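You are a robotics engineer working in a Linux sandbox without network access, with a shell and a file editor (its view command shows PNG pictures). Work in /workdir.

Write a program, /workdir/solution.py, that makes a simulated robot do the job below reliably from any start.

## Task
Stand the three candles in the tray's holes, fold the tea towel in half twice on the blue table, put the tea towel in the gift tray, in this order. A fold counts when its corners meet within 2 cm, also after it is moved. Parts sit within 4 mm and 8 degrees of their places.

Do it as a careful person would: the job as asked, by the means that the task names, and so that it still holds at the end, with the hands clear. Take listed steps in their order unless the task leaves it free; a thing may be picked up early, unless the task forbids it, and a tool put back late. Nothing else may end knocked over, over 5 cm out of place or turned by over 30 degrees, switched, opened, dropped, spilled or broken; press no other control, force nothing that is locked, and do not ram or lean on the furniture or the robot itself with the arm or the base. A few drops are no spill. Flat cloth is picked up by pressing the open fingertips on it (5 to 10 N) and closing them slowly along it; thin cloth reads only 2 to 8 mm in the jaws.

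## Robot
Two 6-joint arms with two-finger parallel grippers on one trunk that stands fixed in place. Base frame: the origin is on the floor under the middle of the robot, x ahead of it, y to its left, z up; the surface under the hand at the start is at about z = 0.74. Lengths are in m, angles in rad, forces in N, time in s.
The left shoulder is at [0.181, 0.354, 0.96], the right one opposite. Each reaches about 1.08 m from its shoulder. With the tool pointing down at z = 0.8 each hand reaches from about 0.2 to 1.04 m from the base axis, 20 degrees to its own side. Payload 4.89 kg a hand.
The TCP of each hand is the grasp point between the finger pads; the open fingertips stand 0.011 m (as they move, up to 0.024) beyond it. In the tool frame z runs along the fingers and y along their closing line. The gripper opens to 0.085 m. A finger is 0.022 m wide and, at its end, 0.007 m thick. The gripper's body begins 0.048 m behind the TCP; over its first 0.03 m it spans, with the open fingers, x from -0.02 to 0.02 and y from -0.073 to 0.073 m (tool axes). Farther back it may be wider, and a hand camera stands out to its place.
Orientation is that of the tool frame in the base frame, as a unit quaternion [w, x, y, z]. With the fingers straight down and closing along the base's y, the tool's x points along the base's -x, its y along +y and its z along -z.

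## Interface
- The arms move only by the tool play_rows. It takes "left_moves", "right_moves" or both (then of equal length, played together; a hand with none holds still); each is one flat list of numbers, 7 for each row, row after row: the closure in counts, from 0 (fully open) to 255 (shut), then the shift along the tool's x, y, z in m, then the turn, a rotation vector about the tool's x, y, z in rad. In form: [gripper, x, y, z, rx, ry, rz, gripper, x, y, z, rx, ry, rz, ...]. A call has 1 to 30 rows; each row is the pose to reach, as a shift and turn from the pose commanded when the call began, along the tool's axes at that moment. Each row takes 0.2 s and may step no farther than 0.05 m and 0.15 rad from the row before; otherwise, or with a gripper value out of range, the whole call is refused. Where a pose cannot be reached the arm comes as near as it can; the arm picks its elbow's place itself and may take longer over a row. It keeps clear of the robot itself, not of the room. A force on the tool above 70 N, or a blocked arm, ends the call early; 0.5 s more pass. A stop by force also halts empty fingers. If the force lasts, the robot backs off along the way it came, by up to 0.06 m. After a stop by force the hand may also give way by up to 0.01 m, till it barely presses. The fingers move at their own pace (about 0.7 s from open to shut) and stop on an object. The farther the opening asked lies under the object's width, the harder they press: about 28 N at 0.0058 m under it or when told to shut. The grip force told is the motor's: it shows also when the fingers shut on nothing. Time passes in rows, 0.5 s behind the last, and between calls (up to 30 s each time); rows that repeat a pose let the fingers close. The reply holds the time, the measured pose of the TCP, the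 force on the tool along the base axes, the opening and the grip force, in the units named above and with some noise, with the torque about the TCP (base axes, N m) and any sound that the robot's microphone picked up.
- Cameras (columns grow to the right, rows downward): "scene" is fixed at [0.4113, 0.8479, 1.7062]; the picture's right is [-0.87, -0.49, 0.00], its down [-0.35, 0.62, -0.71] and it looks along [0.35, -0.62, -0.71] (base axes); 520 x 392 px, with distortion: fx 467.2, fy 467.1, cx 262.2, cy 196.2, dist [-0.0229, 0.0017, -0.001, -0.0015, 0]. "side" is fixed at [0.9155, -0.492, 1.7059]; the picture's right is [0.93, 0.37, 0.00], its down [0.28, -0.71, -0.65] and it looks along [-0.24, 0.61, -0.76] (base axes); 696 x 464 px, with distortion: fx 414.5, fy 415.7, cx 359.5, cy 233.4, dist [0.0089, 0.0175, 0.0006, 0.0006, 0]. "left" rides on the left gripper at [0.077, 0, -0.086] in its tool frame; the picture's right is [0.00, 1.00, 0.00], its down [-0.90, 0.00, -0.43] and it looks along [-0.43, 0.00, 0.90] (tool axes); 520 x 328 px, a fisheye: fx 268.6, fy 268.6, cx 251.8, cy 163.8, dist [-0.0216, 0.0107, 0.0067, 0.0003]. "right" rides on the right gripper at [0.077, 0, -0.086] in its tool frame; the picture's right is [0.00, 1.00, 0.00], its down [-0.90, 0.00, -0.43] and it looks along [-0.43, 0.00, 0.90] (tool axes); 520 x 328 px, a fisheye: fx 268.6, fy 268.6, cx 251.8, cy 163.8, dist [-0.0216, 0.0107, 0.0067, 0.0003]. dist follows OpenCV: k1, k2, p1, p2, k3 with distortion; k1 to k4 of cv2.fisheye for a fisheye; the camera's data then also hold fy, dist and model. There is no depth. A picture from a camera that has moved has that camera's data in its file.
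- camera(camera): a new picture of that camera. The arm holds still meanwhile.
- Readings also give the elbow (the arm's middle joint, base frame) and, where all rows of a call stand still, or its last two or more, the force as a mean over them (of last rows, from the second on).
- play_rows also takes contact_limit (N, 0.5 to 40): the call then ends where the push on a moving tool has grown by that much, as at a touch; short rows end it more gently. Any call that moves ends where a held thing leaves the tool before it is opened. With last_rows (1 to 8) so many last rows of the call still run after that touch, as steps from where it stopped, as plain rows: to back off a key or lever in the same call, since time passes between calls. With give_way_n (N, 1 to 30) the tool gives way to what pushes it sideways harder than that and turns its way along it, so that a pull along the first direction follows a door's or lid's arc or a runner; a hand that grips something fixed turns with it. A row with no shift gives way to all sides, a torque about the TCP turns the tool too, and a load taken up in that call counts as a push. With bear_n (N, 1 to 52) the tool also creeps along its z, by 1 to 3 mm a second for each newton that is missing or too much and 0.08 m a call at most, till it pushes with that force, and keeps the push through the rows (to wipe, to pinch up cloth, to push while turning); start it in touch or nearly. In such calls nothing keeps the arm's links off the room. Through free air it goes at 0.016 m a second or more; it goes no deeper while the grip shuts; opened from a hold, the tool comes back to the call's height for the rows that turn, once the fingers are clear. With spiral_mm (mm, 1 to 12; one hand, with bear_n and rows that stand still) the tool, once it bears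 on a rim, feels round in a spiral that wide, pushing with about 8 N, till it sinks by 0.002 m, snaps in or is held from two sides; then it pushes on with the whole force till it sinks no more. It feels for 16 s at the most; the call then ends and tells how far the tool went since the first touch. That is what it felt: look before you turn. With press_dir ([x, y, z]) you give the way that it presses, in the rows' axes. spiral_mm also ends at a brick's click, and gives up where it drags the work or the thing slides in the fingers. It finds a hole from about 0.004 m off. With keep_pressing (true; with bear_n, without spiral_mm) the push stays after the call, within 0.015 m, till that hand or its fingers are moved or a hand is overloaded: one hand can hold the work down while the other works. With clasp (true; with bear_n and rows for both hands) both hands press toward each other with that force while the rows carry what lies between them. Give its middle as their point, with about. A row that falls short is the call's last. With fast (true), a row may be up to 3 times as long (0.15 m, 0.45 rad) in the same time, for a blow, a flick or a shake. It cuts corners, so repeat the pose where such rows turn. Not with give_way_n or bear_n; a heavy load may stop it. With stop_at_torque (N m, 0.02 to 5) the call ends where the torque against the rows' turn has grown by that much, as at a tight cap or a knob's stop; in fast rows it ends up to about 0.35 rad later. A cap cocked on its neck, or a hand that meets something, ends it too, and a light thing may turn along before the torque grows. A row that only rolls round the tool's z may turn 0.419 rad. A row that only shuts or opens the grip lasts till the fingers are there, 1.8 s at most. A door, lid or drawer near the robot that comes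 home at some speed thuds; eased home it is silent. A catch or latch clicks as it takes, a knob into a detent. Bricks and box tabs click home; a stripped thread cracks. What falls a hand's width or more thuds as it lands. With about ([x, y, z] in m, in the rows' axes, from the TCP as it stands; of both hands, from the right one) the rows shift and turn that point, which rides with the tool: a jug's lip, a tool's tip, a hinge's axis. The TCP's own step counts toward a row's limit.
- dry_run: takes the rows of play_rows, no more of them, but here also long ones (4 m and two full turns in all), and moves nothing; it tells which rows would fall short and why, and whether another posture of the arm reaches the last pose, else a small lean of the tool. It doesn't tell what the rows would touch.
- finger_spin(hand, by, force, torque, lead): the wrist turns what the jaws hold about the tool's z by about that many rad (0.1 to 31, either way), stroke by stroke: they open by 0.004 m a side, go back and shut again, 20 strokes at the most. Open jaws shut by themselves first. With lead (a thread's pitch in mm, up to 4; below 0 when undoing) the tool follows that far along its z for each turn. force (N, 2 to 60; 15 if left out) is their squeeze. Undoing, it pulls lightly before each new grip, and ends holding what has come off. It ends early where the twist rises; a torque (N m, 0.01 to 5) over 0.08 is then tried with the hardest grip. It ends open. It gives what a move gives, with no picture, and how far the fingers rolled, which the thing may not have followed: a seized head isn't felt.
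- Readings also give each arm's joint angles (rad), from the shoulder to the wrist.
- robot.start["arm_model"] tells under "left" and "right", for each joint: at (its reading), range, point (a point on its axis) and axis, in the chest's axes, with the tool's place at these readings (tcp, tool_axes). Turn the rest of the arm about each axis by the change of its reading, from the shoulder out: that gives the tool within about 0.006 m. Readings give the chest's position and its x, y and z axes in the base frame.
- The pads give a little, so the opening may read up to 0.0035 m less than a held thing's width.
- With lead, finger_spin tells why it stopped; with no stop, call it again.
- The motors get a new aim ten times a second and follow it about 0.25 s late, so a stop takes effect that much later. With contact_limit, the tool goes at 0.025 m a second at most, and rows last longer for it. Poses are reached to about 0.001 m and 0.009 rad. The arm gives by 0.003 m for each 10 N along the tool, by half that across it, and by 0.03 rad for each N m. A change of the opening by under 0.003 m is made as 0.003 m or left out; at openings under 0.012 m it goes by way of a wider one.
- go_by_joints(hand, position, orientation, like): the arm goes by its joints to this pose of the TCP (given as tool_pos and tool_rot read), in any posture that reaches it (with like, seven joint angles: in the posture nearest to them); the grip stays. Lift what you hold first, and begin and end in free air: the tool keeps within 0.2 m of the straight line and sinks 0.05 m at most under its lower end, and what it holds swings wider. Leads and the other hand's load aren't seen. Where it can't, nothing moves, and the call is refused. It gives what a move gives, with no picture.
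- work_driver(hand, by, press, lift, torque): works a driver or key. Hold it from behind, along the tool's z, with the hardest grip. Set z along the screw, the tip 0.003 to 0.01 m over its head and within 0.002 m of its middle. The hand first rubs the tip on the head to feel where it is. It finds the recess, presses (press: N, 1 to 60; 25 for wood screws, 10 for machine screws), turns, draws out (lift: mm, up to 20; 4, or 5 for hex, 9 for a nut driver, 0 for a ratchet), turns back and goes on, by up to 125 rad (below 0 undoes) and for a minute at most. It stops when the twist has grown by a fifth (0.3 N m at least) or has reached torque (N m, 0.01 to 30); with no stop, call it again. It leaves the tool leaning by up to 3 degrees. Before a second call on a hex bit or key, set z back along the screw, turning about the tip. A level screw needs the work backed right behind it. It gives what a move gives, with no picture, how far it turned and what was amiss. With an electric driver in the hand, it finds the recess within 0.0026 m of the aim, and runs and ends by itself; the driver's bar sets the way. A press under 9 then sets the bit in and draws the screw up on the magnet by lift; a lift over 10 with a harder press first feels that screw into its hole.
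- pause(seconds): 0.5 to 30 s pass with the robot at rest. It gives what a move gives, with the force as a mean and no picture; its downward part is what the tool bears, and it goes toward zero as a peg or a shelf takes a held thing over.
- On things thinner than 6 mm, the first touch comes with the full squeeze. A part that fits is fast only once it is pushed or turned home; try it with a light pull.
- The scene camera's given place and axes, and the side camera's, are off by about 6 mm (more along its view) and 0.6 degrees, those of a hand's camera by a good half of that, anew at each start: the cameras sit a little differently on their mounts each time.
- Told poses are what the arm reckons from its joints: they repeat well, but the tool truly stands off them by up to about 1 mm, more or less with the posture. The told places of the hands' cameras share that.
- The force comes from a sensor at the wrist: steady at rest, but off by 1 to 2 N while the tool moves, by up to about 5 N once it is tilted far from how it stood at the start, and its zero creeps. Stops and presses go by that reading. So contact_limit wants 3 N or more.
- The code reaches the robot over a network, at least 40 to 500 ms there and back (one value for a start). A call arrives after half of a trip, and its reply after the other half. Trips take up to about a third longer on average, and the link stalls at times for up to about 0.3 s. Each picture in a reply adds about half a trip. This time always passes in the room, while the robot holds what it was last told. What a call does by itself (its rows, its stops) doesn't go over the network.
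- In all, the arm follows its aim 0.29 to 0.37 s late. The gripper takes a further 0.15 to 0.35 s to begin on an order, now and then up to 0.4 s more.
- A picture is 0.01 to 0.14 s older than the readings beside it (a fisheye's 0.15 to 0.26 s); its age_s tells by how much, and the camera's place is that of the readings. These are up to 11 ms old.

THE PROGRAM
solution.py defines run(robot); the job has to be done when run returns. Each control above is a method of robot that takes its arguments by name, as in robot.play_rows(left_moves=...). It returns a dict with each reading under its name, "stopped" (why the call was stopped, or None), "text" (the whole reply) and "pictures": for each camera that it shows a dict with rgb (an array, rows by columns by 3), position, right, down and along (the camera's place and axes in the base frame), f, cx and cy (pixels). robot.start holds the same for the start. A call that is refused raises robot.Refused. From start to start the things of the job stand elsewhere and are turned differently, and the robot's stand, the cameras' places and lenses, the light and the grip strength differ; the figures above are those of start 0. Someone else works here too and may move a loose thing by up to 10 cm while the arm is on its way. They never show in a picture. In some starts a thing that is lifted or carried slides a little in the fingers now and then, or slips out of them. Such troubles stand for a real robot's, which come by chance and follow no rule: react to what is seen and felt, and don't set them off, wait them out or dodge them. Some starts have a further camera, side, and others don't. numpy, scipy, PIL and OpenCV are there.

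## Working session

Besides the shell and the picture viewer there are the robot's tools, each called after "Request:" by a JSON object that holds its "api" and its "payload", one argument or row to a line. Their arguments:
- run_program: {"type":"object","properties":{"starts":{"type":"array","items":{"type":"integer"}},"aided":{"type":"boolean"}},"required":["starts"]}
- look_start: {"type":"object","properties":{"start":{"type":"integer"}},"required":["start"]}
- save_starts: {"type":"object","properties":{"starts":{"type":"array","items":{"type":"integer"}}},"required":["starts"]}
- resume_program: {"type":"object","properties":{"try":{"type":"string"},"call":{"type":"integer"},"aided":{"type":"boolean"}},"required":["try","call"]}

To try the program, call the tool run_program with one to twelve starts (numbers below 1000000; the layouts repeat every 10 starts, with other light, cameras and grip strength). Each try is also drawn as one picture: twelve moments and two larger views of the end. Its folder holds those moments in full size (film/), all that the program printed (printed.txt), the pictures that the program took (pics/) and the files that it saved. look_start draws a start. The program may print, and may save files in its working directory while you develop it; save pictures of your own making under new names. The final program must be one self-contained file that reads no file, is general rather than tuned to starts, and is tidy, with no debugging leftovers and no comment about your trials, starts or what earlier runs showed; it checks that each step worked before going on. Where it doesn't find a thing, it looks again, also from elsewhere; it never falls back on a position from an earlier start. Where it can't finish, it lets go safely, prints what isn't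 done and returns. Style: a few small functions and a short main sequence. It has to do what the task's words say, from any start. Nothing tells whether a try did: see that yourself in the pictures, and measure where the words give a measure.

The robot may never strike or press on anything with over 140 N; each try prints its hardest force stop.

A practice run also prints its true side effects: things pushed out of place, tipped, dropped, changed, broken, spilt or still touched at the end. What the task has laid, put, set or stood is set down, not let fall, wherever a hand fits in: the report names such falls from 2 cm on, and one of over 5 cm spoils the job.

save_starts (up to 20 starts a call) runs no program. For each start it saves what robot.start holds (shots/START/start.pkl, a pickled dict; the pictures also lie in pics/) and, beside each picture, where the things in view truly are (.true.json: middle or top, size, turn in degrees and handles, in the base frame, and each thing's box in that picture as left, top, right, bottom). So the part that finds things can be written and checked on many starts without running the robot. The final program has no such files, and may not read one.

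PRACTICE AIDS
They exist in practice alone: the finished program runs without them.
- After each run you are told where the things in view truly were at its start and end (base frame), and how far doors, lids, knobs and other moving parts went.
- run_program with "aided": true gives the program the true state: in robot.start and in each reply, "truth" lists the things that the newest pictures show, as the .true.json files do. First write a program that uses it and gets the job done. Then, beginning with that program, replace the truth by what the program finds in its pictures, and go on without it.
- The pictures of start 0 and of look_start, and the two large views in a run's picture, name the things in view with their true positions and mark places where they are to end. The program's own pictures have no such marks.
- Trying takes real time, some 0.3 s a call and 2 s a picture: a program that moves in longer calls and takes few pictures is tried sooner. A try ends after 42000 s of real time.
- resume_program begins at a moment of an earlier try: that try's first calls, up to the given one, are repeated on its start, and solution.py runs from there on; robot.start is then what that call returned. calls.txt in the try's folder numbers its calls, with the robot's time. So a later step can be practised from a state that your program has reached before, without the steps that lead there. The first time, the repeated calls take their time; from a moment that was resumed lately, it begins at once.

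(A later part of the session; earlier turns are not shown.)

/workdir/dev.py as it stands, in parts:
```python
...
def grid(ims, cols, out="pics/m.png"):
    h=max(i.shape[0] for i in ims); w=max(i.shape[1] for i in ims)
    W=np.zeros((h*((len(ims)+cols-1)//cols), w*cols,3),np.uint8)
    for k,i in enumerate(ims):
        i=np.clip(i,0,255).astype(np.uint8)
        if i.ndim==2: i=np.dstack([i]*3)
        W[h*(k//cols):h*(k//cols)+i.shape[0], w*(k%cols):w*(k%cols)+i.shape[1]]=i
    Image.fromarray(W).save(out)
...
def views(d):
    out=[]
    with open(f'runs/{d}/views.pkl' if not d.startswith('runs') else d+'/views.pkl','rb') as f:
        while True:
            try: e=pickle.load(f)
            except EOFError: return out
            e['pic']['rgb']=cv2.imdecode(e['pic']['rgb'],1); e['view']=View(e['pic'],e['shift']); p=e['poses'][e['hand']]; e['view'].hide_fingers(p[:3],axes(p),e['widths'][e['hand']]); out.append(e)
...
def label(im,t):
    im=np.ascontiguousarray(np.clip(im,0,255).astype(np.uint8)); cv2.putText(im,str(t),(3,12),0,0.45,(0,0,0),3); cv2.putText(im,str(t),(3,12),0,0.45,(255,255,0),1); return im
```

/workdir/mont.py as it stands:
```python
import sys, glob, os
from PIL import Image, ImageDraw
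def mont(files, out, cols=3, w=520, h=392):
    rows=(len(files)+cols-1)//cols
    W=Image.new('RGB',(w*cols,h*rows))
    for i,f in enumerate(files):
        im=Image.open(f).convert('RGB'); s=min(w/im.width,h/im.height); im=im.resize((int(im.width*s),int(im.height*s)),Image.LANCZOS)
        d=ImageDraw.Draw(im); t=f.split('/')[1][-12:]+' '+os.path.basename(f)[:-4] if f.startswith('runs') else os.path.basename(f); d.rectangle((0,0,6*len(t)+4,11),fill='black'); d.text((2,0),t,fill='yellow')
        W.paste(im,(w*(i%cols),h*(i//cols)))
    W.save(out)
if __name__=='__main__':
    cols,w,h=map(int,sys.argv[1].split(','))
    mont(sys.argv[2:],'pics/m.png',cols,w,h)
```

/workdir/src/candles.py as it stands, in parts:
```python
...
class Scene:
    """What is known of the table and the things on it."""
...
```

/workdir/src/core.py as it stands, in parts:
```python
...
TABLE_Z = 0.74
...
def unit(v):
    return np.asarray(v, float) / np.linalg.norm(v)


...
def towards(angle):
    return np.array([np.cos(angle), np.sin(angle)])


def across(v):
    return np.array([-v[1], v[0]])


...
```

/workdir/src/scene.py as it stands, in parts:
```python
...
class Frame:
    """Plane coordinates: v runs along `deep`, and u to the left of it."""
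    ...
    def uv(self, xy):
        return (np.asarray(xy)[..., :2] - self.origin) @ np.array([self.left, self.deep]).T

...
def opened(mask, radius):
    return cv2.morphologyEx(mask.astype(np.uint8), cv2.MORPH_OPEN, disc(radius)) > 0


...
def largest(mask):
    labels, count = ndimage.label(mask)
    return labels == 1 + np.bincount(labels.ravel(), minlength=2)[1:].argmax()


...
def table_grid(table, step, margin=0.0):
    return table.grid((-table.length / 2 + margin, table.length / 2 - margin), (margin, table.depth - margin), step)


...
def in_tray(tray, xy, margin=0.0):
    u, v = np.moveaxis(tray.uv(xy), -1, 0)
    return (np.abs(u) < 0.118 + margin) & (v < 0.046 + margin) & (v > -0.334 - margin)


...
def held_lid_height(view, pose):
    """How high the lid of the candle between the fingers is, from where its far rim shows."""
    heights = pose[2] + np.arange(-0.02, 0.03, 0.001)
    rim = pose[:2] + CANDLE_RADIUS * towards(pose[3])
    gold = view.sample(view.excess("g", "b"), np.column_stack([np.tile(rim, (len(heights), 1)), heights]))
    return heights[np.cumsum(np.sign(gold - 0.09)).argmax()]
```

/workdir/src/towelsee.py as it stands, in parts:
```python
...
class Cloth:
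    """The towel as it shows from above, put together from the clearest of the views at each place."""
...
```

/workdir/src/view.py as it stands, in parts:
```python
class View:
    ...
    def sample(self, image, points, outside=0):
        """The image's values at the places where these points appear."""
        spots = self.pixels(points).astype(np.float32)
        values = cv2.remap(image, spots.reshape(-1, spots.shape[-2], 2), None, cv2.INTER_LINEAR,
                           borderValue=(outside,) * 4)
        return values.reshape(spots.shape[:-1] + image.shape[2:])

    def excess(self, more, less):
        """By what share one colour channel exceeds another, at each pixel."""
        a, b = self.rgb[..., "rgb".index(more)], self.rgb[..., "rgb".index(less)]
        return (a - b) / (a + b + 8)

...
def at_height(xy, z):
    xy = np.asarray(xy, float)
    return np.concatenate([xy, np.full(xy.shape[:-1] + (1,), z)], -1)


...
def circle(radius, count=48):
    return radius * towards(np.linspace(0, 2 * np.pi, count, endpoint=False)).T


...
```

```bash
cd /workdir && cat > t1.py <<'E'
exec(open('dev.py').read()); exec(open('src/candles.py').read()); exec(open('src/towelsee.py').read())
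def load_scene(d):
    p=pickle.load(open(f'runs/{d}/scene.pkl','rb'))
    def fr(v):
        f=Frame(v['origin'],v['deep']); f.__dict__.update(v); return f
    sc=Scene(fr(p['table']),fr(p['tray'])); sc.work=fr(p['work']); return sc
def maps(d):
    sc=load_scene(d); es=[e for e in views(d) if e['tag']]; out=[]
    for a,b in zip(es,es[1:]):
        if a['tag']==b['tag'] and a['hand']=='left' and b['hand']=='right':
            c=Cloth(sc,[a['view'],b['view']]); t=[x for e in (a,b) for x in e['truth'] or [] if x['name']=='tea towel']
            out.append((a['tag'],c,np.array(t[-1]['own_corners']) if t else None,sc))
    return out
def draw(c,tc,sc,txt,u0=170):
    im=np.ascontiguousarray(np.clip(c.rgb,0,255).astype(np.uint8))
    if tc is not None:
        for k,p in enumerate(tc):
            q=np.unravel_index(np.linalg.norm(c.grid-p[:2],axis=-1).argmin(),c.mask.shape); cv2.circle(im,(int(q[1]),int(q[0])),4,[(255,0,0),(0,255,0),(0,0,255),(0,0,0)][k],1)
    return label(im[::-1,:u0:-1][40:],txt)
E
sed -n '2,$p' t1.py > dev2.py; sed -i '1i exec(open("/workdir/dev.py").read()); exec(open("/workdir/src/candles.py").read()); exec(open("/workdir/src/towelsee.py").read())' dev2.py
cat > t1.py <<'E'
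exec(open('dev2.py').read())
ims=[]
for s in (32,33,36,39):
    for tag,c,tc,sc in maps(f'008_start{s}')[1:4]: ims.append(draw(c,tc,sc,f'{s} {tag}'))
grid(ims,3)
E
python3 t1.py
```

```text
(no output)
```

View /workdir/pics/m.png

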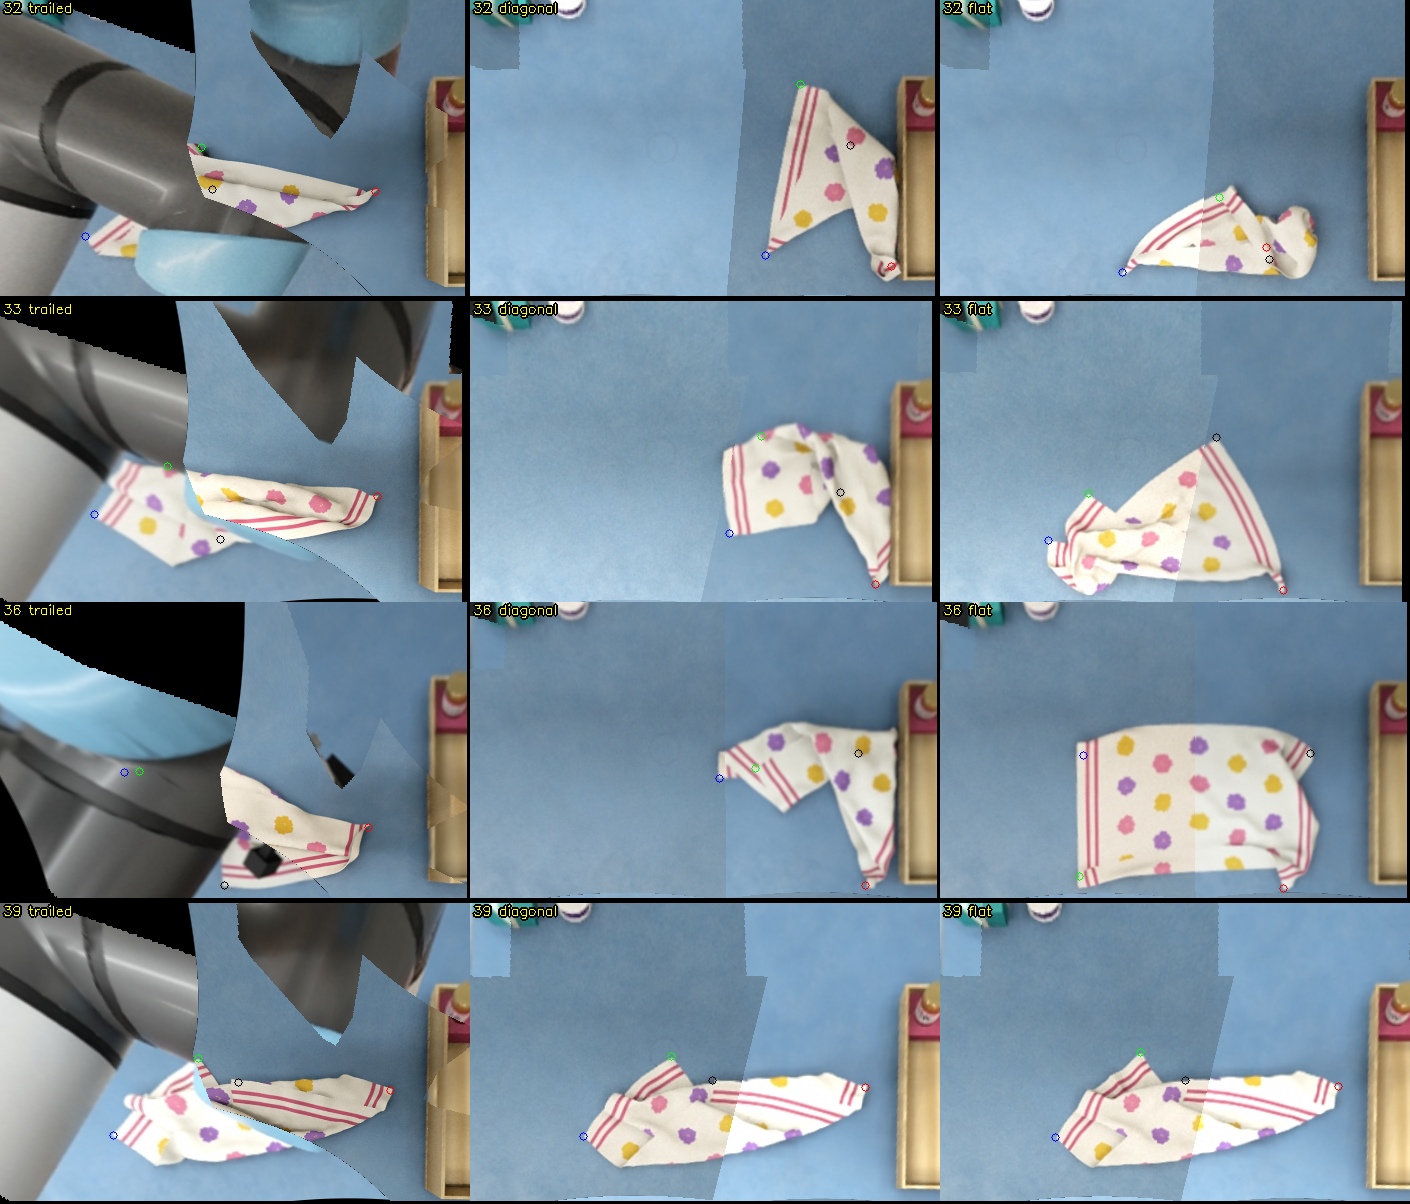

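```bash
cd /workdir && for s in 30 31 32 33 34 35 36 37 38 39; do echo "--- $s $(head -1 runs/008_start$s/log.txt | grep -o '{.*}')"; grep -E "SHORT|TRAY|spiral|fallen|CANDLES|candles \[" runs/008_start$s/log.txt | sed -n '2,$p' | awk '/CANDLES/{print; exit} {print}' | cut -c1-200;  grep -E "pinched|taut|CANT|UNREACH" runs/008_start$s/log.txt | sed -E 's/.*pinched.* ([lr]):.*w=([0-9.]+) F=.* ([-0-9.]+) *\]/\1\2,\3/; s/.*taut ([0-9.]+) (....).*/T\1\2/; s/.*(CANT|UNREACH).*/\1/' | tr '\n' ' '; echo; done
```

```text
--- 30 {'rows': 3, 'way': -1, 'drop': 0.0, 'tilt': 0, 'edge': 1}
#22 [147s clk 38.6] TRAY MOVED
#33 [213s clk 56.4] candles [array([0.8861, 0.5391]), array([0.9073, 0.401 ]), array([0.7165, 0.2043])]
#66 [547s clk 141.9] spiral the right tool went since the first touch: [0.0016, 0.0056, -0.0001] r:[ 1.06  -0.434  0.804 -0.02   0.448] w=0.0436 F=[-1.3  0.   4.8]
#90 [780s clk 203.0] spiral the right tool went since the first touch: [-0.0047, 0.0027, 0.0001] r:[ 1.069 -0.362  0.804  0.052  0.551] w=0.0436 F=[-1.1  0.1  4.3]
#94 [802s clk 208.3] CANDLES True
l0.0011,5.7 l0.0059,8. r0.0077,6.6 T0.299stop l0.0024,6.1 r0.0009,5.9 T0.491None 
--- 31 {'rows': 1, 'way': 1, 'drop': 0.0, 'tilt': 0.45, 'edge': 1}
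#40 [320s clk 82.2] spiral the right tool went since the first touch: [-0.0008, 0.0009, -0.0183] | stopped in row 2 (right hand): it sank and bears again, or is held from two sides; the commanded pose
#44 [333s clk 86.4] CANDLES True
r0.0015,6.2 l0.0035,7. r0.0040,8.3 T0.372stop CANT 
--- 32 {'rows': 1, 'way': -1, 'drop': 0.0, 'tilt': 0.45, 'edge': 0}
#63 [410s clk 109.2] CANDLES True
l0.0028,5.7 l0.0000,9.1 r0.0024,7.2 T0.580None l0.0032,8.1 r0.0028,7.1 T0.281stop l0.0000,0.5 r0.0000,-0.2 l0.0077,7.4 r0.0119,12.4 
--- 33 {'rows': 3, 'way': -1, 'drop': 0.004, 'tilt': 0, 'edge': 0}
#47 [343s clk 95.4] spiral the right tool went since the first touch: [0.0017, 0.0058, 0.0] r:[ 0.959 -0.256  0.804  0.178  0.053] w=0.0436 F=[ 0.  -0.8  6.6]
#73 [499s clk 138.7] CANDLES True
l0.0028,7. l0.0012,6. r0.0020,5.7 T0.579None l0.0020,5.8 r0.0020,6.5 T0.398stop l0.0004,6.3 r0.0028,5.1 l0.0032,8.3 r0.0100,17.8 
--- 34 {'rows': 1, 'way': 1, 'drop': 0.0, 'tilt': 0, 'edge': 0}
#62 [464s clk 128.3] CANDLES True
l0.0037,4.9 l0.0039,6.5 r0.0016,5.8 T0.383stop l0.0044,5.4 r0.0064,7.7 T0.271stop UNREACH l0.0000,8.3 r0.0000,1.3 l0.0021,8.4 
--- 35 {'rows': 1, 'way': 1, 'drop': 0.0, 'tilt': 0.45, 'edge': 1}
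#16 [228s clk 47.8] spiral the right tool went since the first touch: [0.0019, 0.0055, -0.0005] r:[ 0.96  -0.434  0.804 -0.02   0.403] w=0.0435 F=[-0.9 -0.1  6.8]
#54 [443s clk 113.2] candles [array([0.8687, 0.1941])]
#77 [590s clk 156.7] CANDLES True
l0.0027,6.2 l0.0008,6.9 r0.0032,8.1 T0.570stop l0.0016,6.6 r0.0027,7.6 T0.490None l0.0027,6. r0.0024,12.7 r0.0016,9.2 r0.0084,21.6 
--- 36 {'rows': 1, 'way': -1, 'drop': 0.004, 'tilt': 0.45, 'edge': 0}
#63 [420s clk 119.9] CANDLES True
l0.0024,6.2 l0.0000,6.2 r0.0019,7.9 T0.580None l0.0017,5.5 r0.0031,8.3 T0.437stop l0.0019,6.5 r0.0029,7.3 l0.0048,10.1 r0.0055,20.9 
--- 37 {'rows': 1, 'way': -1, 'drop': 0.004, 'tilt': 0.45, 'edge': 0}
#47 [301s clk 81.7] SHORT 0.462 heard: thud | stopped in row 7 (right hand): the held thing left the tool; the commanded pose is now the measured one r:[0.787 0.058 0.908 0.586 0.253] w=0.0300 F=[ 1.3
#54 [335s clk 92.0] candles []
#56 [350s clk 96.7] fallen 2.65 [0.7941 0.0655] [-0.6334  0.7738] lean 0.20000000000000007 [0.8036 0.0539 0.767  2.2568 0.2   ]
#68 [536s clk 120.9] candles []
#70 [550s clk 125.0] fallen 0.00 [0.9135 0.5546] [-1.     -0.0046] lean 1.1102230246251565e-16 [0.9285 0.5547 0.767  3.1462 0.    ]
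#75 [567s clk 130.6] candles []
#77 [582s clk 134.3] fallen 0.00 [0.8374 0.5674] [ 0.7346 -0.6785] lean 0.6 [ 0.8264  0.5776  0.767  -0.7457  0.6   ]
#82 [606s clk 142.2] candles []
#84 [618s clk 146.2] fallen 1.13 [ 1.0452 -0.4754] [-0.0164  0.9999] lean -1 None
#89 [634s clk 152.1] candles []
#91 [642s clk 155.6] fallen 0.00 [0.7681 0.5152] [0.1329 0.9911] lean 0.6 [0.7662 0.5004 0.767  1.4375 0.6   ]
#96 [664s clk 162.4] candles []
#98 [679s clk 167.2] fallen 0.00 [0.9155 0.5567] [-0.9983 -0.0584] lean 1.1102230246251565e-16 [0.9305 0.5576 0.767  3.2    0.    ]
#103 [703s clk 174.8] candles []
#105 [715s clk 178.6] fallen 0.00 [0.8263 0.5665] [ 0.7285 -0.685 ] lean 0.6 [ 0.8154  0.5768  0.767  -0.7546  0.6   ]
#110 [738s clk 185.0] candles []
#112 [752s clk 189.6] fallen 0.00 [0.7983 0.5691] [-0.9966 -0.083 ] lean 0.4 [0.8132 0.5703 0.767  3.2247 0.4   ]
#117 [775s clk 197.0] candles []
#119 [789s clk 201.9] fallen 1.15 [ 1.0453 -0.4773] [-0.0543  0.9985] lean -1 None
#124 [810s clk 207.3] candles []
#126 [824s clk 212.4] fallen 0.00 [0.9165 0.558 ] [-0.9975 -0.0707] lean 1.1102230246251565e-16 [0.9315 0.5591 0.767  3.2123 0.    ]
#131 [845s clk 218.8] candles []
#133 [859s clk 223.3] fallen 0.00 [0.8373 0.5666] [ 0.7428 -0.6695] lean 0.6 [ 0.8261  0.5766  0.767  -0.7335  0.6   ]
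#133 [859s clk 223.3] CANDLES False
l0.0024,4.6 l0.0000,4.6 r0.0056,5.3 T0.580None l0.0020,4.1 r0.0068,8.7 T0.490None 
--- 38 {'rows': 3, 'way': -1, 'drop': 0.0, 'tilt': 0, 'edge': 0}
#71 [472s clk 135.9] CANDLES True
l0.0033,6.7 l0.0033,5.9 r0.0000,5.6 T0.580None CANT 
--- 39 {'rows': 3, 'way': -1, 'drop': 0.004, 'tilt': 0.45, 'edge': 1}
#62 [403s clk 124.7] CANDLES True
l0.0038,7. l0.0038,9. r0.0021,5.6 T0.579None l0.0000,7.2 r0.0018,6.7 T0.490None l0.0000,6.9 r0.0038,5.1 l0.0000,9.9 r0.0080,15.1 
```

```bash
cd /workdir && cat > t1.py <<'E'
exec(open('dev2.py').read())
ims=[]
for s,sel in ((36,(4,5)),(35,(2,3,4)),(30,(2,)),(31,(2,)),(34,(2,)),(38,(2,))):
    m=maps(f'008_start{s}')
    for k in sel:
        tag,c,tc,sc=m[k]; ims.append(draw(c,tc,sc,f'{s} {tag}'))
grid(ims,3)
E
python3 t1.py
```

```text
(no output)
```

View /workdir/pics/m.png

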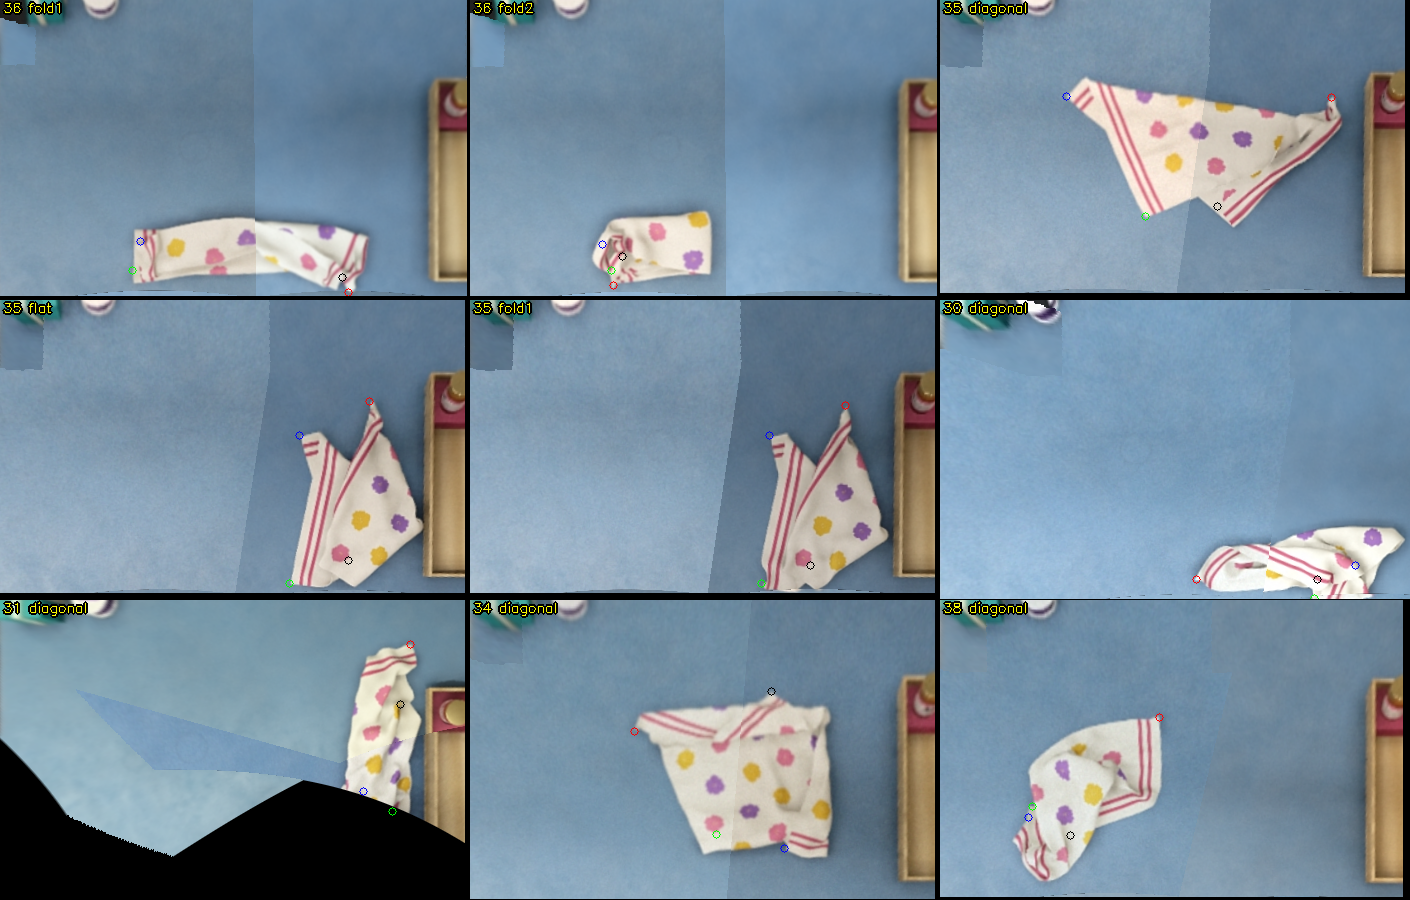

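```bash
cd /workdir && for s in 35 33 39 30; do echo "-- $s"; grep -E "lifted|taut|laid l.*r:" runs/008_start$s/log.txt | sed -E 's/stopped in row.*tool got/STOP/; s/\[[0-9]+s clk [0-9.]+\]//; s/ (l|r):\[[^]]*\]/ \1/g' | head -6; done; echo; sed -n '/#44 /,/#68 /p' runs/008_start37/log.txt | cut -c1-220; grep -B2 spiral runs/008_start33/log.txt | cut -c1-200
cat > t1.py <<'E'
exec(open('dev2.py').read())
ims=[]
for e in views('008_start37'):
    if 48<=e['call']<=68: ims.append(label(cv2.resize(e['view'].rgb,(390,246),interpolation=cv2.INTER_AREA),f"37 #{e['call']} {e['hand']}"))
ims=ims[1:5]
for s,c in ((33,46),(35,15),(30,65),(30,89),(31,39)):
    for e in views(f'008_start{s}'):
        if e['call']==c: ims.append(label(cv2.resize(e['view'].rgb,(390,246),interpolation=cv2.INTER_AREA),f"{s} #{c} z{e['poses']['right'][2]:.3f} lid {held_lid_height(e['view'],e['poses']['right']):.3f}"))
grid(ims,3)
E
python3 t1.py
```

```text
-- 35
#104  lifted l w=0.0003 F=[-0.4 -0.4 -0.4] r w=0.0032 F=[ 0.9  0.2 -0.8]
#105  taut 0.570 STOP l w=0.0008 F=[-0.2 -1.8  0.2] r w=0.0035 F=[ 0.3  1.9 -0.1]
#107  laid l w=0.0003 F=[-0.3 -1.2  0.5] r w=0.0032 F=[0.4 1.  1.2]
#122  lifted l w=0.0000 F=[-0.5 -0.1 -0.3] r w=0.0027 F=[ 0.4 -0.1 -0.3]
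#123  taut 0.490 None l w=0.0000 F=[-0.3 -0.7  0.4] r w=0.0027 F=[0.5 0.  0.2]
#125  laid l w=0.0000 F=[-0.7  0.2  1.1] r w=0.0027 F=[-0.4 -0.1  1.3]
-- 33
#100  lifted l w=0.0000 F=[-0.1 -0.2 -0.3] r w=0.0020 F=[-0.2  0.7 -0.3]
#101  taut 0.579 None l w=0.0000 F=[ 0.1 -0.3 -0.2] r w=0.0020 F=[ 0.3 -0.3  0. ]
#103  laid l w=0.0000 F=[-0.1 -0.2  0.3] r w=0.0020 F=[1.1 0.  1.2]
#118  lifted l w=0.0020 F=[ 0.1 -0.7  0.3] r w=0.0020 F=[-0.2  0.9  0. ]
#119  taut 0.398 STOP l w=0.0024 F=[ 0.1 -2.9  0.3] r w=0.0020 F=[-0.1  2.1 -0.1]
#121  laid l w=0.0020 F=[ 1.1 -1.9  2.8] r w=0.0020 F=[ 0.2 -0.1  1. ]
-- 39
#89  lifted l w=0.0000 F=[0.4 0.4 0.9] r w=0.0007 F=[-0.5  0.4 -0.7]
#90  taut 0.579 None l w=0.0000 F=[0.6 0.3 0.5] r w=0.0007 F=[-1.6  0.4 -0.9]
#92  laid l w=0.0000 F=[1.  0.2 0.2] r w=0.0007 F=[-0.4  0.   0.1]
#107  lifted l w=0.0000 F=[-0.2  0.1  1. ] r w=0.0000 F=[-1.9 -0.1 -0.5]
#108  taut 0.490 None l w=0.0000 F=[0.3 0.1 0.3] r w=0.0000 F=[-1.2  0.  -0.7]
#110  laid l w=0.0000 F=[ 0.3 -0.5  0.7] r w=0.0000 F=[-0.6 -0.4 -0.1]
-- 30
#121  lifted l w=0.0020 F=[0.  0.3 0.6] r w=0.0064 F=[-1.8  0.9 -1.8]
#122  taut 0.299 STOP l w=0.0020 F=[-0.2 -2.5  0. ] r w=0.0068 F=[-1.3  2.4 -1.3]
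#124  laid l w=0.0020 F=[ 1.1 -1.8  1.6] r w=0.0064 F=[ 4.6  0.5 14.8]
#139  lifted l w=0.0024 F=[-0.3  0.1 -0.4] r w=0.0009 F=[-1.9  0.9 -1.2]
#140  taut 0.491 None l w=0.0024 F=[-0.9 -0.6 -0.2] r w=0.0009 F=[-1.1  1.1 -1. ]
#142  laid l w=0.0024 F=[ 0.9 -0.1  2.6] r w=0.0009 F=[-0.8 -0.1  0.3]

#43 [248s clk 74.5] carried to [ 0.9572 -0.2622] top 0.802 r:[ 0.958 -0.262  0.844  0.174  0.052] w=0.0436 F=[ 0.  -0.3 -0.8]
#45 [257s clk 76.6] lowered stopped in row 1 (right hand): the force r:[ 0.958 -0.262  0.822  0.176  0.052] w=0.0436 F=[ 0.7 -0.4 -0.7]
#47 [343s clk 95.4] spiral the right tool went since the first touch: [0.0017, 0.0058, 0.0] r:[ 0.959 -0.256  0.804  0.178  0.053] w=0.0436 F=[ 0.  -0.8  6.6]
```

View /workdir/pics/m.png

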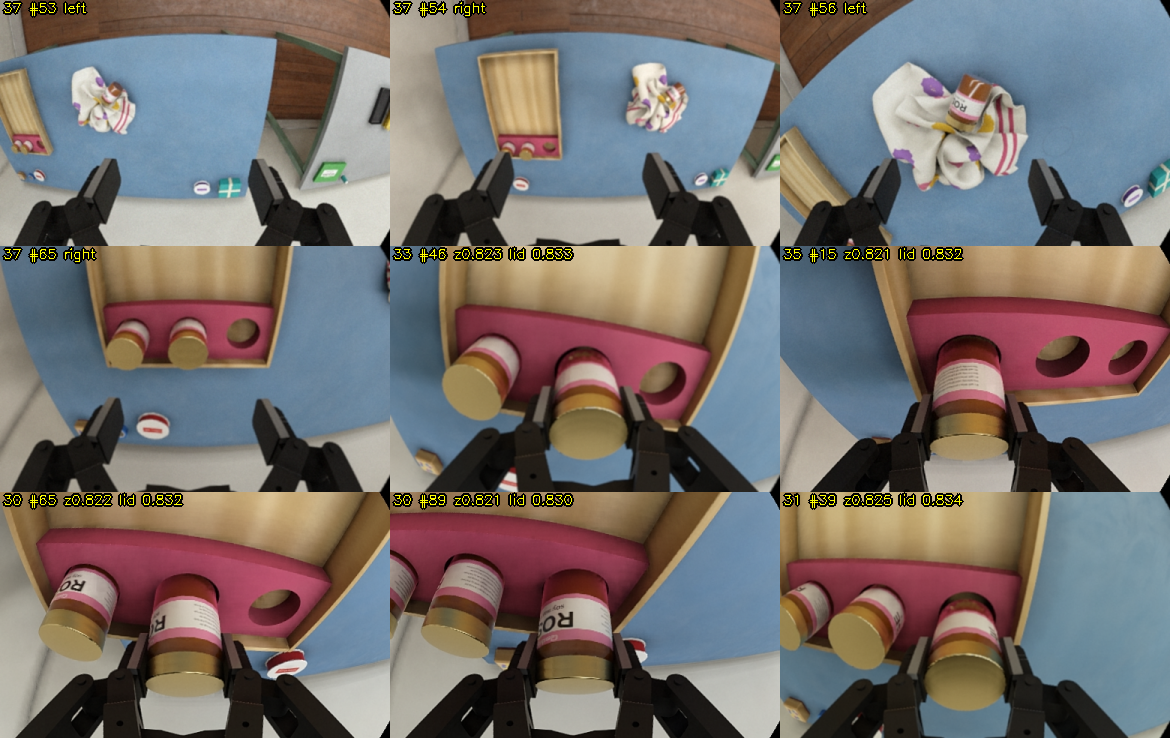

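```bash
cd /workdir && awk -F'[# ]' '$2>=45 && $2<=68' runs/008_start37/log.txt | cut -c1-230; sed -n 55,66p runs/008_start37/calls.txt | tr '\n' ';'; ls runs/008_start37/film; python3 mont.py 2,520,392 $(ls runs/008_start37/film/* | sed -n '4,7p')
```

```text
#46 [288s clk 79.8] grasp [0.7131 0.1924 0.799  0.7533 0.25  ] r:[0.713 0.193 0.799 0.751 0.251] w=0.0440 F=[-0.3  0.5 -0.1]
#47 [301s clk 81.7] SHORT 0.462 heard: thud | stopped in row 7 (right hand): the held thing left the tool; the commanded pose is now the measured one r:[0.787 0.058 0.908 0.586 0.253] w=0.0300 F=[ 1.3 -0.1 -0.1]
#47 [301s clk 81.7] carried to [ 1.0089 -0.3413] top 0.850 r:[0.787 0.058 0.908 0.586 0.253] w=0.0300 F=[ 1.3 -0.1 -0.1]
#51 [324s clk 88.0] holes [(array([ 1.0069, -0.4887]), np.float32(0.14833912)), (array([ 1.0076, -0.4136]), np.float32(0.13207962)), (array([ 1.0089, -0.341 ]), np.float32(0.60269076))]
#54 [335s clk 92.0] candles []
#56 [350s clk 96.7] fallen 2.65 [0.7941 0.0655] [-0.6334  0.7738] lean 0.20000000000000007 [0.8036 0.0539 0.767  2.2568 0.2   ]
#59 [404s clk 106.5] grasp [0.8036 0.0539 0.767  2.2568 0.2   ] l:[0.803 0.054 0.768 2.254 0.2  ] w=0.0436 F=[ 0.4 -0.4  1. ]
#61 [469s clk 111.9] lowered stopped in row 1 (left hand): the force  l:[0.711 0.205 0.767 1.257 0.201] w=0.0436 F=[-0.5  0.2  0.4]
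#65 [527s clk 118.1] holes [(array([ 1.0072, -0.4887]), np.float32(0.14300407)), (array([ 1.0076, -0.4138]), np.float32(0.15128228)), (array([ 1.0088, -0.3413]), np.float32(0.6072126))]
#68 [536s clk 120.9] candles []
55 96.7 s play_rows;56 96.8 s camera;57 102.1 s play_rows;58 104.5 s play_rows;59 106.5 s play_rows;60 109.8 s play_rows;61 111.9 s play_rows;62 113.2 s play_rows;63 114.5 s play_rows;64 118.1 s play_rows;65 118.2 s camera;66 120.9 s play_rows;00_0s.png
01_18s.png
02_41s.png
03_60s.png
04_88s.png
05_110s.png
06_142s.png
07_171s.png
08_215s.png
09_252s.png
10_307s.png
11_341s.png
```

View /workdir/pics/m.png

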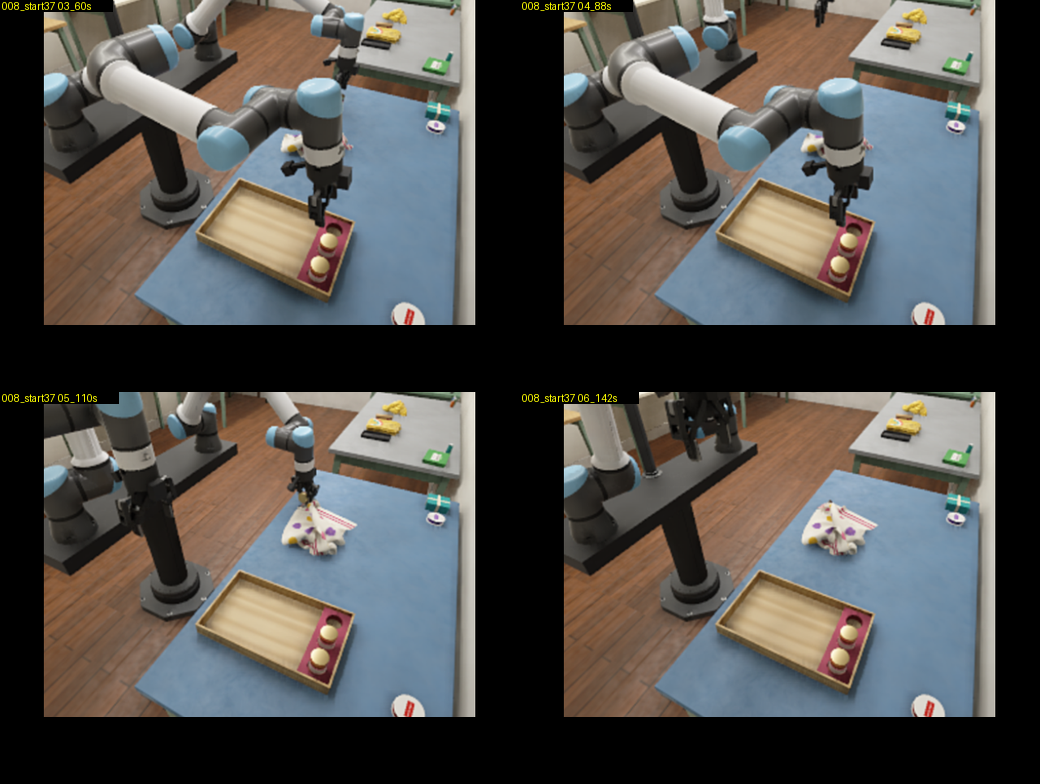

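```bash
cd /workdir && cat > t1.py <<'E'
exec(open('dev2.py').read())
d='008_start36'; es=[e for e in views(d) if e['tag']=='flat']; sc=load_scene(d)
tc=np.array([x for x in es[0]['truth'] if x['name']=='tea towel'][0]['own_corners']); print(tc)
v=es[0]['view']; F=Frame((0.75,0.233),(1,0))
g=F.grid((-0.1,0.03),(-0.17,0.17),0.0007); im1=v.sample(v.rgb,at_height(g,0.741))
pr=v.sample(v.rgb,at_height(F.grid((-0.07,0.02),(-0.04,0.04),0.002),0.741)).mean(0)
for u,p in zip(np.arange(-0.07,0.02,0.002),pr): print(f"{u:.3f}:{p[0]:.0f},{p[1]:.0f},{p[2]:.0f}",end=' ')
ims=[im1]
d='008_start35'; es=[e for e in views(d) if e['tag']=='diagonal']; tc=np.array([x for x in es[0]['truth'] if x['name']=='tea towel'][0]['own_corners']); print('\n',tc, spatial.distance.pdist(tc))
v=es[0]['view']; F=Frame(tc[1,:2],(1,0)); ims.append(v.sample(v.rgb,at_height(F.grid((-0.08,0.2),(-0.03,0.31),0.0007),0.741)))
e=[e for e in views('008_start36') if e['tag']=='fold1 held'][0]; ims.append(e['view'].rgb)
grid([np.hstack([np.pad(i,((0,486-i.shape[0]),(0,4),(0,0))) for i in ims])],1)
E
python3 t1.py
```

```text
[[ 0.611 -0.175  0.746]
 [ 0.635  0.233  0.743]
 [ 0.876  0.226  0.741]
 [ 0.881 -0.229  0.753]]
-0.070:236,227,214 -0.068:236,228,214 -0.066:235,227,214 -0.064:236,227,214 -0.062:236,228,214 -0.060:236,228,214 -0.058:236,228,214 -0.056:236,228,214 -0.054:236,228,215 -0.052:236,228,215 -0.050:236,228,215 -0.048:236,228,214 -0.046:235,227,214 -0.044:237,228,215 -0.042:240,228,216 -0.040:242,218,210 -0.038:228,181,181 -0.036:207,136,146 -0.034:196,116,129 -0.032:207,140,148 -0.030:234,192,190 -0.028:242,221,211 -0.026:241,228,215 -0.024:241,224,213 -0.022:238,204,199 -0.020:219,159,164 -0.018:200,121,134 -0.016:197,116,130 -0.014:216,153,160 -0.012:238,202,198 -0.010:242,224,214 -0.008:238,228,215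 -0.006:236,228,214 -0.004:235,227,214 -0.002:236,228,215 0.000:235,229,217 0.002:225,223,216 0.004:189,195,198 0.006:152,167,179 0.008:134,156,175 0.010:130,156,177 0.012:129,156,178 0.014:129,157,179 0.016:130,158,180 0.018:130,157,180 0.020:130,158,180 
 [[ 0.987 -0.179  0.745]
 [ 0.748  0.192  0.742]
 [ 0.989  0.351  0.741]
 [ 0.768  0.049  0.743]] [0.4413 0.53   0.3161 0.2887 0.1444 0.3742]
```

View /workdir/pics/m.png

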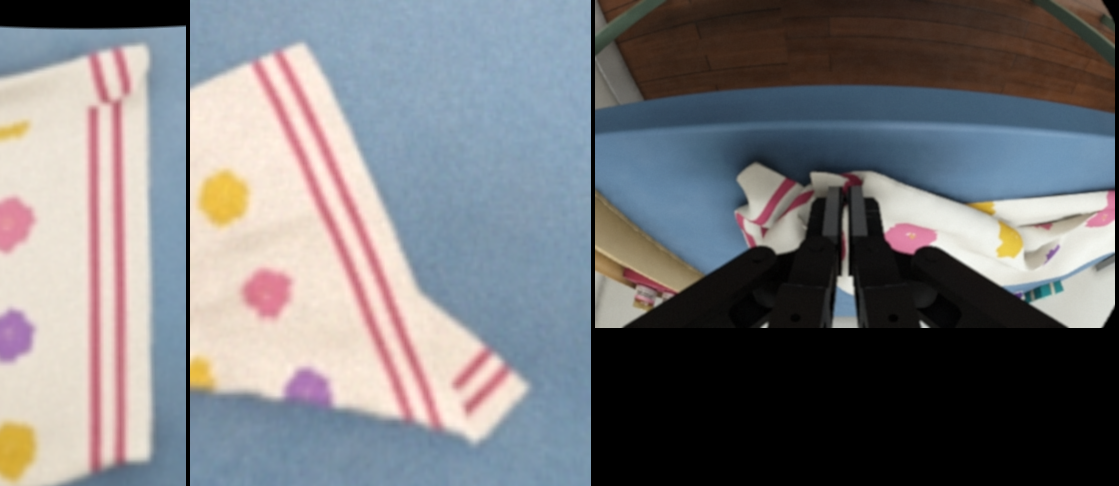

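```bash
cd /workdir && cat > src/towelsee.py <<'E'


TOWEL_LENGTH, TOWEL_WIDTH = 0.48, 0.33
STRIPES = (0.021, 0.038)  # from the short edges


class Corner:
    """A corner of the towel, with the directions in which its long and its short edge leave it."""

    def __init__(self, place, long, short, likeness=0.0):
        self.place, self.long, self.short, self.likeness = place, long, short, likeness
        self.inward = unit(long + short)


class Cloth:
    """The towel as it shows from above, put together from the nearest of the views at each place."""

    STEP = 0.002

    def __init__(self, scene, views, z=TABLE_Z + 0.002):
        self.table, self.grid = scene.table, table_grid(scene.table, self.STEP, 0.012)
        points = at_height(self.grid, z)
        nearness = np.array([view.sample(view.clear, points) / np.sum((points - view.position) ** 2, axis=-1)
                             for view in views])
        best = nearness.argmax(axis=0)
        self.seen = nearness.max(axis=0) > 0.5
        self.rgb = np.choose(best[..., None], [view.sample(view.rgb, points) for view in views])  # dev
        warmth, red = (np.choose(best, [view.sample(view.excess(*pair), points) for view in views]) for pair in ("rb", "rg"))
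        bare = np.median(warmth[self.seen & (warmth < -0.08)])
        covered = self.seen & (warmth > 0.4 * bare) & ~in_tray(scene.tray, self.grid, 0.025)
        self.mask = ndimage.binary_fill_holes(largest(opened(covered, 1)))
        self.points = self.grid[self.mask]
        self.rim = self.grid[self.mask & ~ndimage.binary_erosion(self.mask)]
        self.red = np.clip((red - np.median(red[self.mask])) / 0.14, 0, 1)
        self.area = len(self.points) * self.STEP ** 2

    def at(self, image, xy):
        """The values of one of this map's images at these places."""
        u, v = np.moveaxis(self.table.uv(xy) - self.table.uv(self.grid[0, 0]), -1, 0) / self.STEP
        return ndimage.map_coordinates(np.float32(image), [v, u], order=1)

    def corner_likeness(self, place, long, short):
        """From 0 to 1: how well the outline and the stripes fit a corner that lies flat (arrays of places)."""
        def mean(image, a, b):
            a, b = (np.ravel(values)[:, None] for values in np.meshgrid(a, b))
            return self.at(image, place[:, None] + a * long + b * short).mean(axis=1)

        along, stripes = np.linspace(0.005, 0.055, 6), np.array(STRIPES)
        edges = [mean(self.mask, *inner) - mean(self.mask, *outer)
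                 for inner, outer in (((0.004, along), (-0.004, along)), ((along, 0.004), (along, -0.004)))]
        print_ = mean(self.red, stripes, along) - mean(self.red, [0.01, stripes.mean(), 0.049], along)
        return (edges[0] + edges[1] + 2 * print_) / 4

    def corners(self, least=0.7):
        """The corners that lie flat and free, clearest first."""
        cover = self.at(cv2.blur(np.float32(self.mask), (15, 15)), self.rim)
        tips = self.rim[cover < 0.42]
        found = []
        for angle in np.radians(np.arange(0, 360, 6)):
            for hand in (1, -1):
                long, short = towards(angle), hand * across(towards(angle))
                places = tips - 0.001 * (long + short)
                found += [Corner(place, long, short, likeness)
                          for place, likeness in zip(places, self.corner_likeness(places, long, short)) if likeness > least]
        corners = []
        for corner in sorted(found, key=lambda corner: -corner.likeness):
            if all(np.linalg.norm(corner.place - other.place) > 0.03 for other in corners):
                corners.append(corner)
        return corners

    def tip(self, direction):
        """The outermost point in this direction, taken as a corner."""
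        place = self.points[(self.points @ direction).argmax()]
        inward = unit(self.points[np.linalg.norm(self.points - place, axis=1) < 0.05].mean(axis=0) - place + 1e-9)
        return Corner(place, unit(inward + across(inward)), unit(inward - across(inward)))
E
cat > t1.py <<'E'
exec(open('dev2.py').read())
ims=[]; import time
for s in range(30,40):
    for tag,c,tc,sc in maps(f'008_start{s}'):
        if tag=='trailed': continue
        t=time.time(); cs=c.corners(0.5); t=time.time()-t
        es=[e for e in views(f'008_start{s}') if e['tag']==tag]; lo=[x for e in es for x in e['truth'] if x['name']=='tea towel'][-1]['lies_open']
        print(s,tag,f"{c.area/lo:.3f}",[(round(float(k.likeness),2),int(1000*np.linalg.norm(tc[:,:2]-k.place,axis=1).min())) for k in cs])
        if tag=='heap':
            im=c.rgb
            for k in cs:
                q=(c.table.uv(np.array([k.place,k.place+0.04*k.long]))-c.table.uv(c.grid[0,0]))/c.STEP; im=np.ascontiguousarray(im); cv2.line(im,tuple(map(int,q[0])),tuple(map(int,q[1])),(0,0,0),1)
            c.rgb=im; im=draw(c,tc,sc,'',0); m=c.mask[::-1,:0:-1][40:]; y,x=map(int,ndimage.center_of_mass(m)); ims.append(label(cv2.resize(np.pad(im,((100,100),(100,100),(0,0)))[y+10:y+190,x+10:x+190],None,fx=1.5,fy=1.5),s))
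print(t); grid(ims,5)
E
python3 t1.py
```

```text
30 heap 0.181 [(0.62, 87)]
30 diagonal 0.158 []
30 flat 0.175 []
31 heap 0.187 [(0.64, 43), (0.57, 5)]
31 diagonal 0.130 [(0.57, 88), (0.57, 3)]
31 flat 0.130 [(0.63, 2), (0.61, 93), (0.5, 43)]
32 heap 0.180 [(0.73, 61), (0.53, 50)]
32 diagonal 0.162 [(0.74, 2), (0.67, 54)]
32 flat 0.174 [(0.66, 35)]
32 fold1 0.174 [(0.63, 35)]
32 fold2 0.177 [(0.59, 3)]
33 heap 0.168 [(0.75, 5), (0.57, 84)]
33 diagonal 0.164 [(0.88, 2), (0.72, 83)]
33 flat 0.177 [(0.94, 0), (0.73, 5), (0.56, 1)]
33 fold1 0.171 [(0.53, 2)]
33 fold2 0.171 [(0.69, 36), (0.52, 71), (0.51, 2)]
34 heap 0.185 [(0.53, 8)]
34 diagonal 0.178 [(0.67, 5), (0.65, 84)]
34 flat 0.178 [(0.73, 3), (0.61, 5), (0.52, 96)]
34 fold1 0.178 [(0.72, 3), (0.61, 3), (0.53, 96)]
34 fold2 0.184 [(0.54, 15)]
35 heap 0.174 [(0.62, 8), (0.57, 47)]
35 diagonal 0.177 [(0.79, 2), (0.78, 2), (0.55, 55)]
35 flat 0.170 [(0.96, 3), (0.66, 4)]
35 fold1 0.174 [(0.65, 53), (0.61, 4), (0.54, 10)]
35 fold2 0.170 [(0.51, 6), (0.51, 117)]
36 heap 0.178 [(0.51, 61)]
36 diagonal 0.166 [(0.76, 107), (0.57, 72), (0.53, 3)]
36 flat 0.179 [(0.79, 27), (0.78, 24), (0.59, 4)]
36 fold1 0.170 [(0.74, 26), (0.68, 25)]
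36 fold2 0.180 [(0.57, 180)]
37 heap 0.176 [(0.97, 1), (0.54, 84)]
37 diagonal 0.175 [(0.79, 2), (0.75, 1), (0.54, 11)]
37 flat 0.175 [(0.59, 5)]
38 heap 0.184 [(0.55, 68)]
38 diagonal 0.172 [(0.97, 3)]
38 flat 0.171 [(0.96, 3)]
39 heap 0.170 [(0.85, 1)]
39 diagonal 0.172 [(0.86, 2), (0.79, 3), (0.72, 1), (0.72, 105), (0.6, 46)]
39 flat 0.171 [(0.93, 4), (0.77, 3), (0.68, 113), (0.66, 46), (0.66, 1)]
39 fold1 0.170 [(0.95, 2), (0.76, 49), (0.71, 1), (0.66, 1), (0.61, 34), (0.51, 47)]
39 fold2 0.171 [(0.95, 4), (0.74, 2), (0.7, 50), (0.66, 2), (0.59, 43), (0.55, 50)]
0.05759429931640625
```

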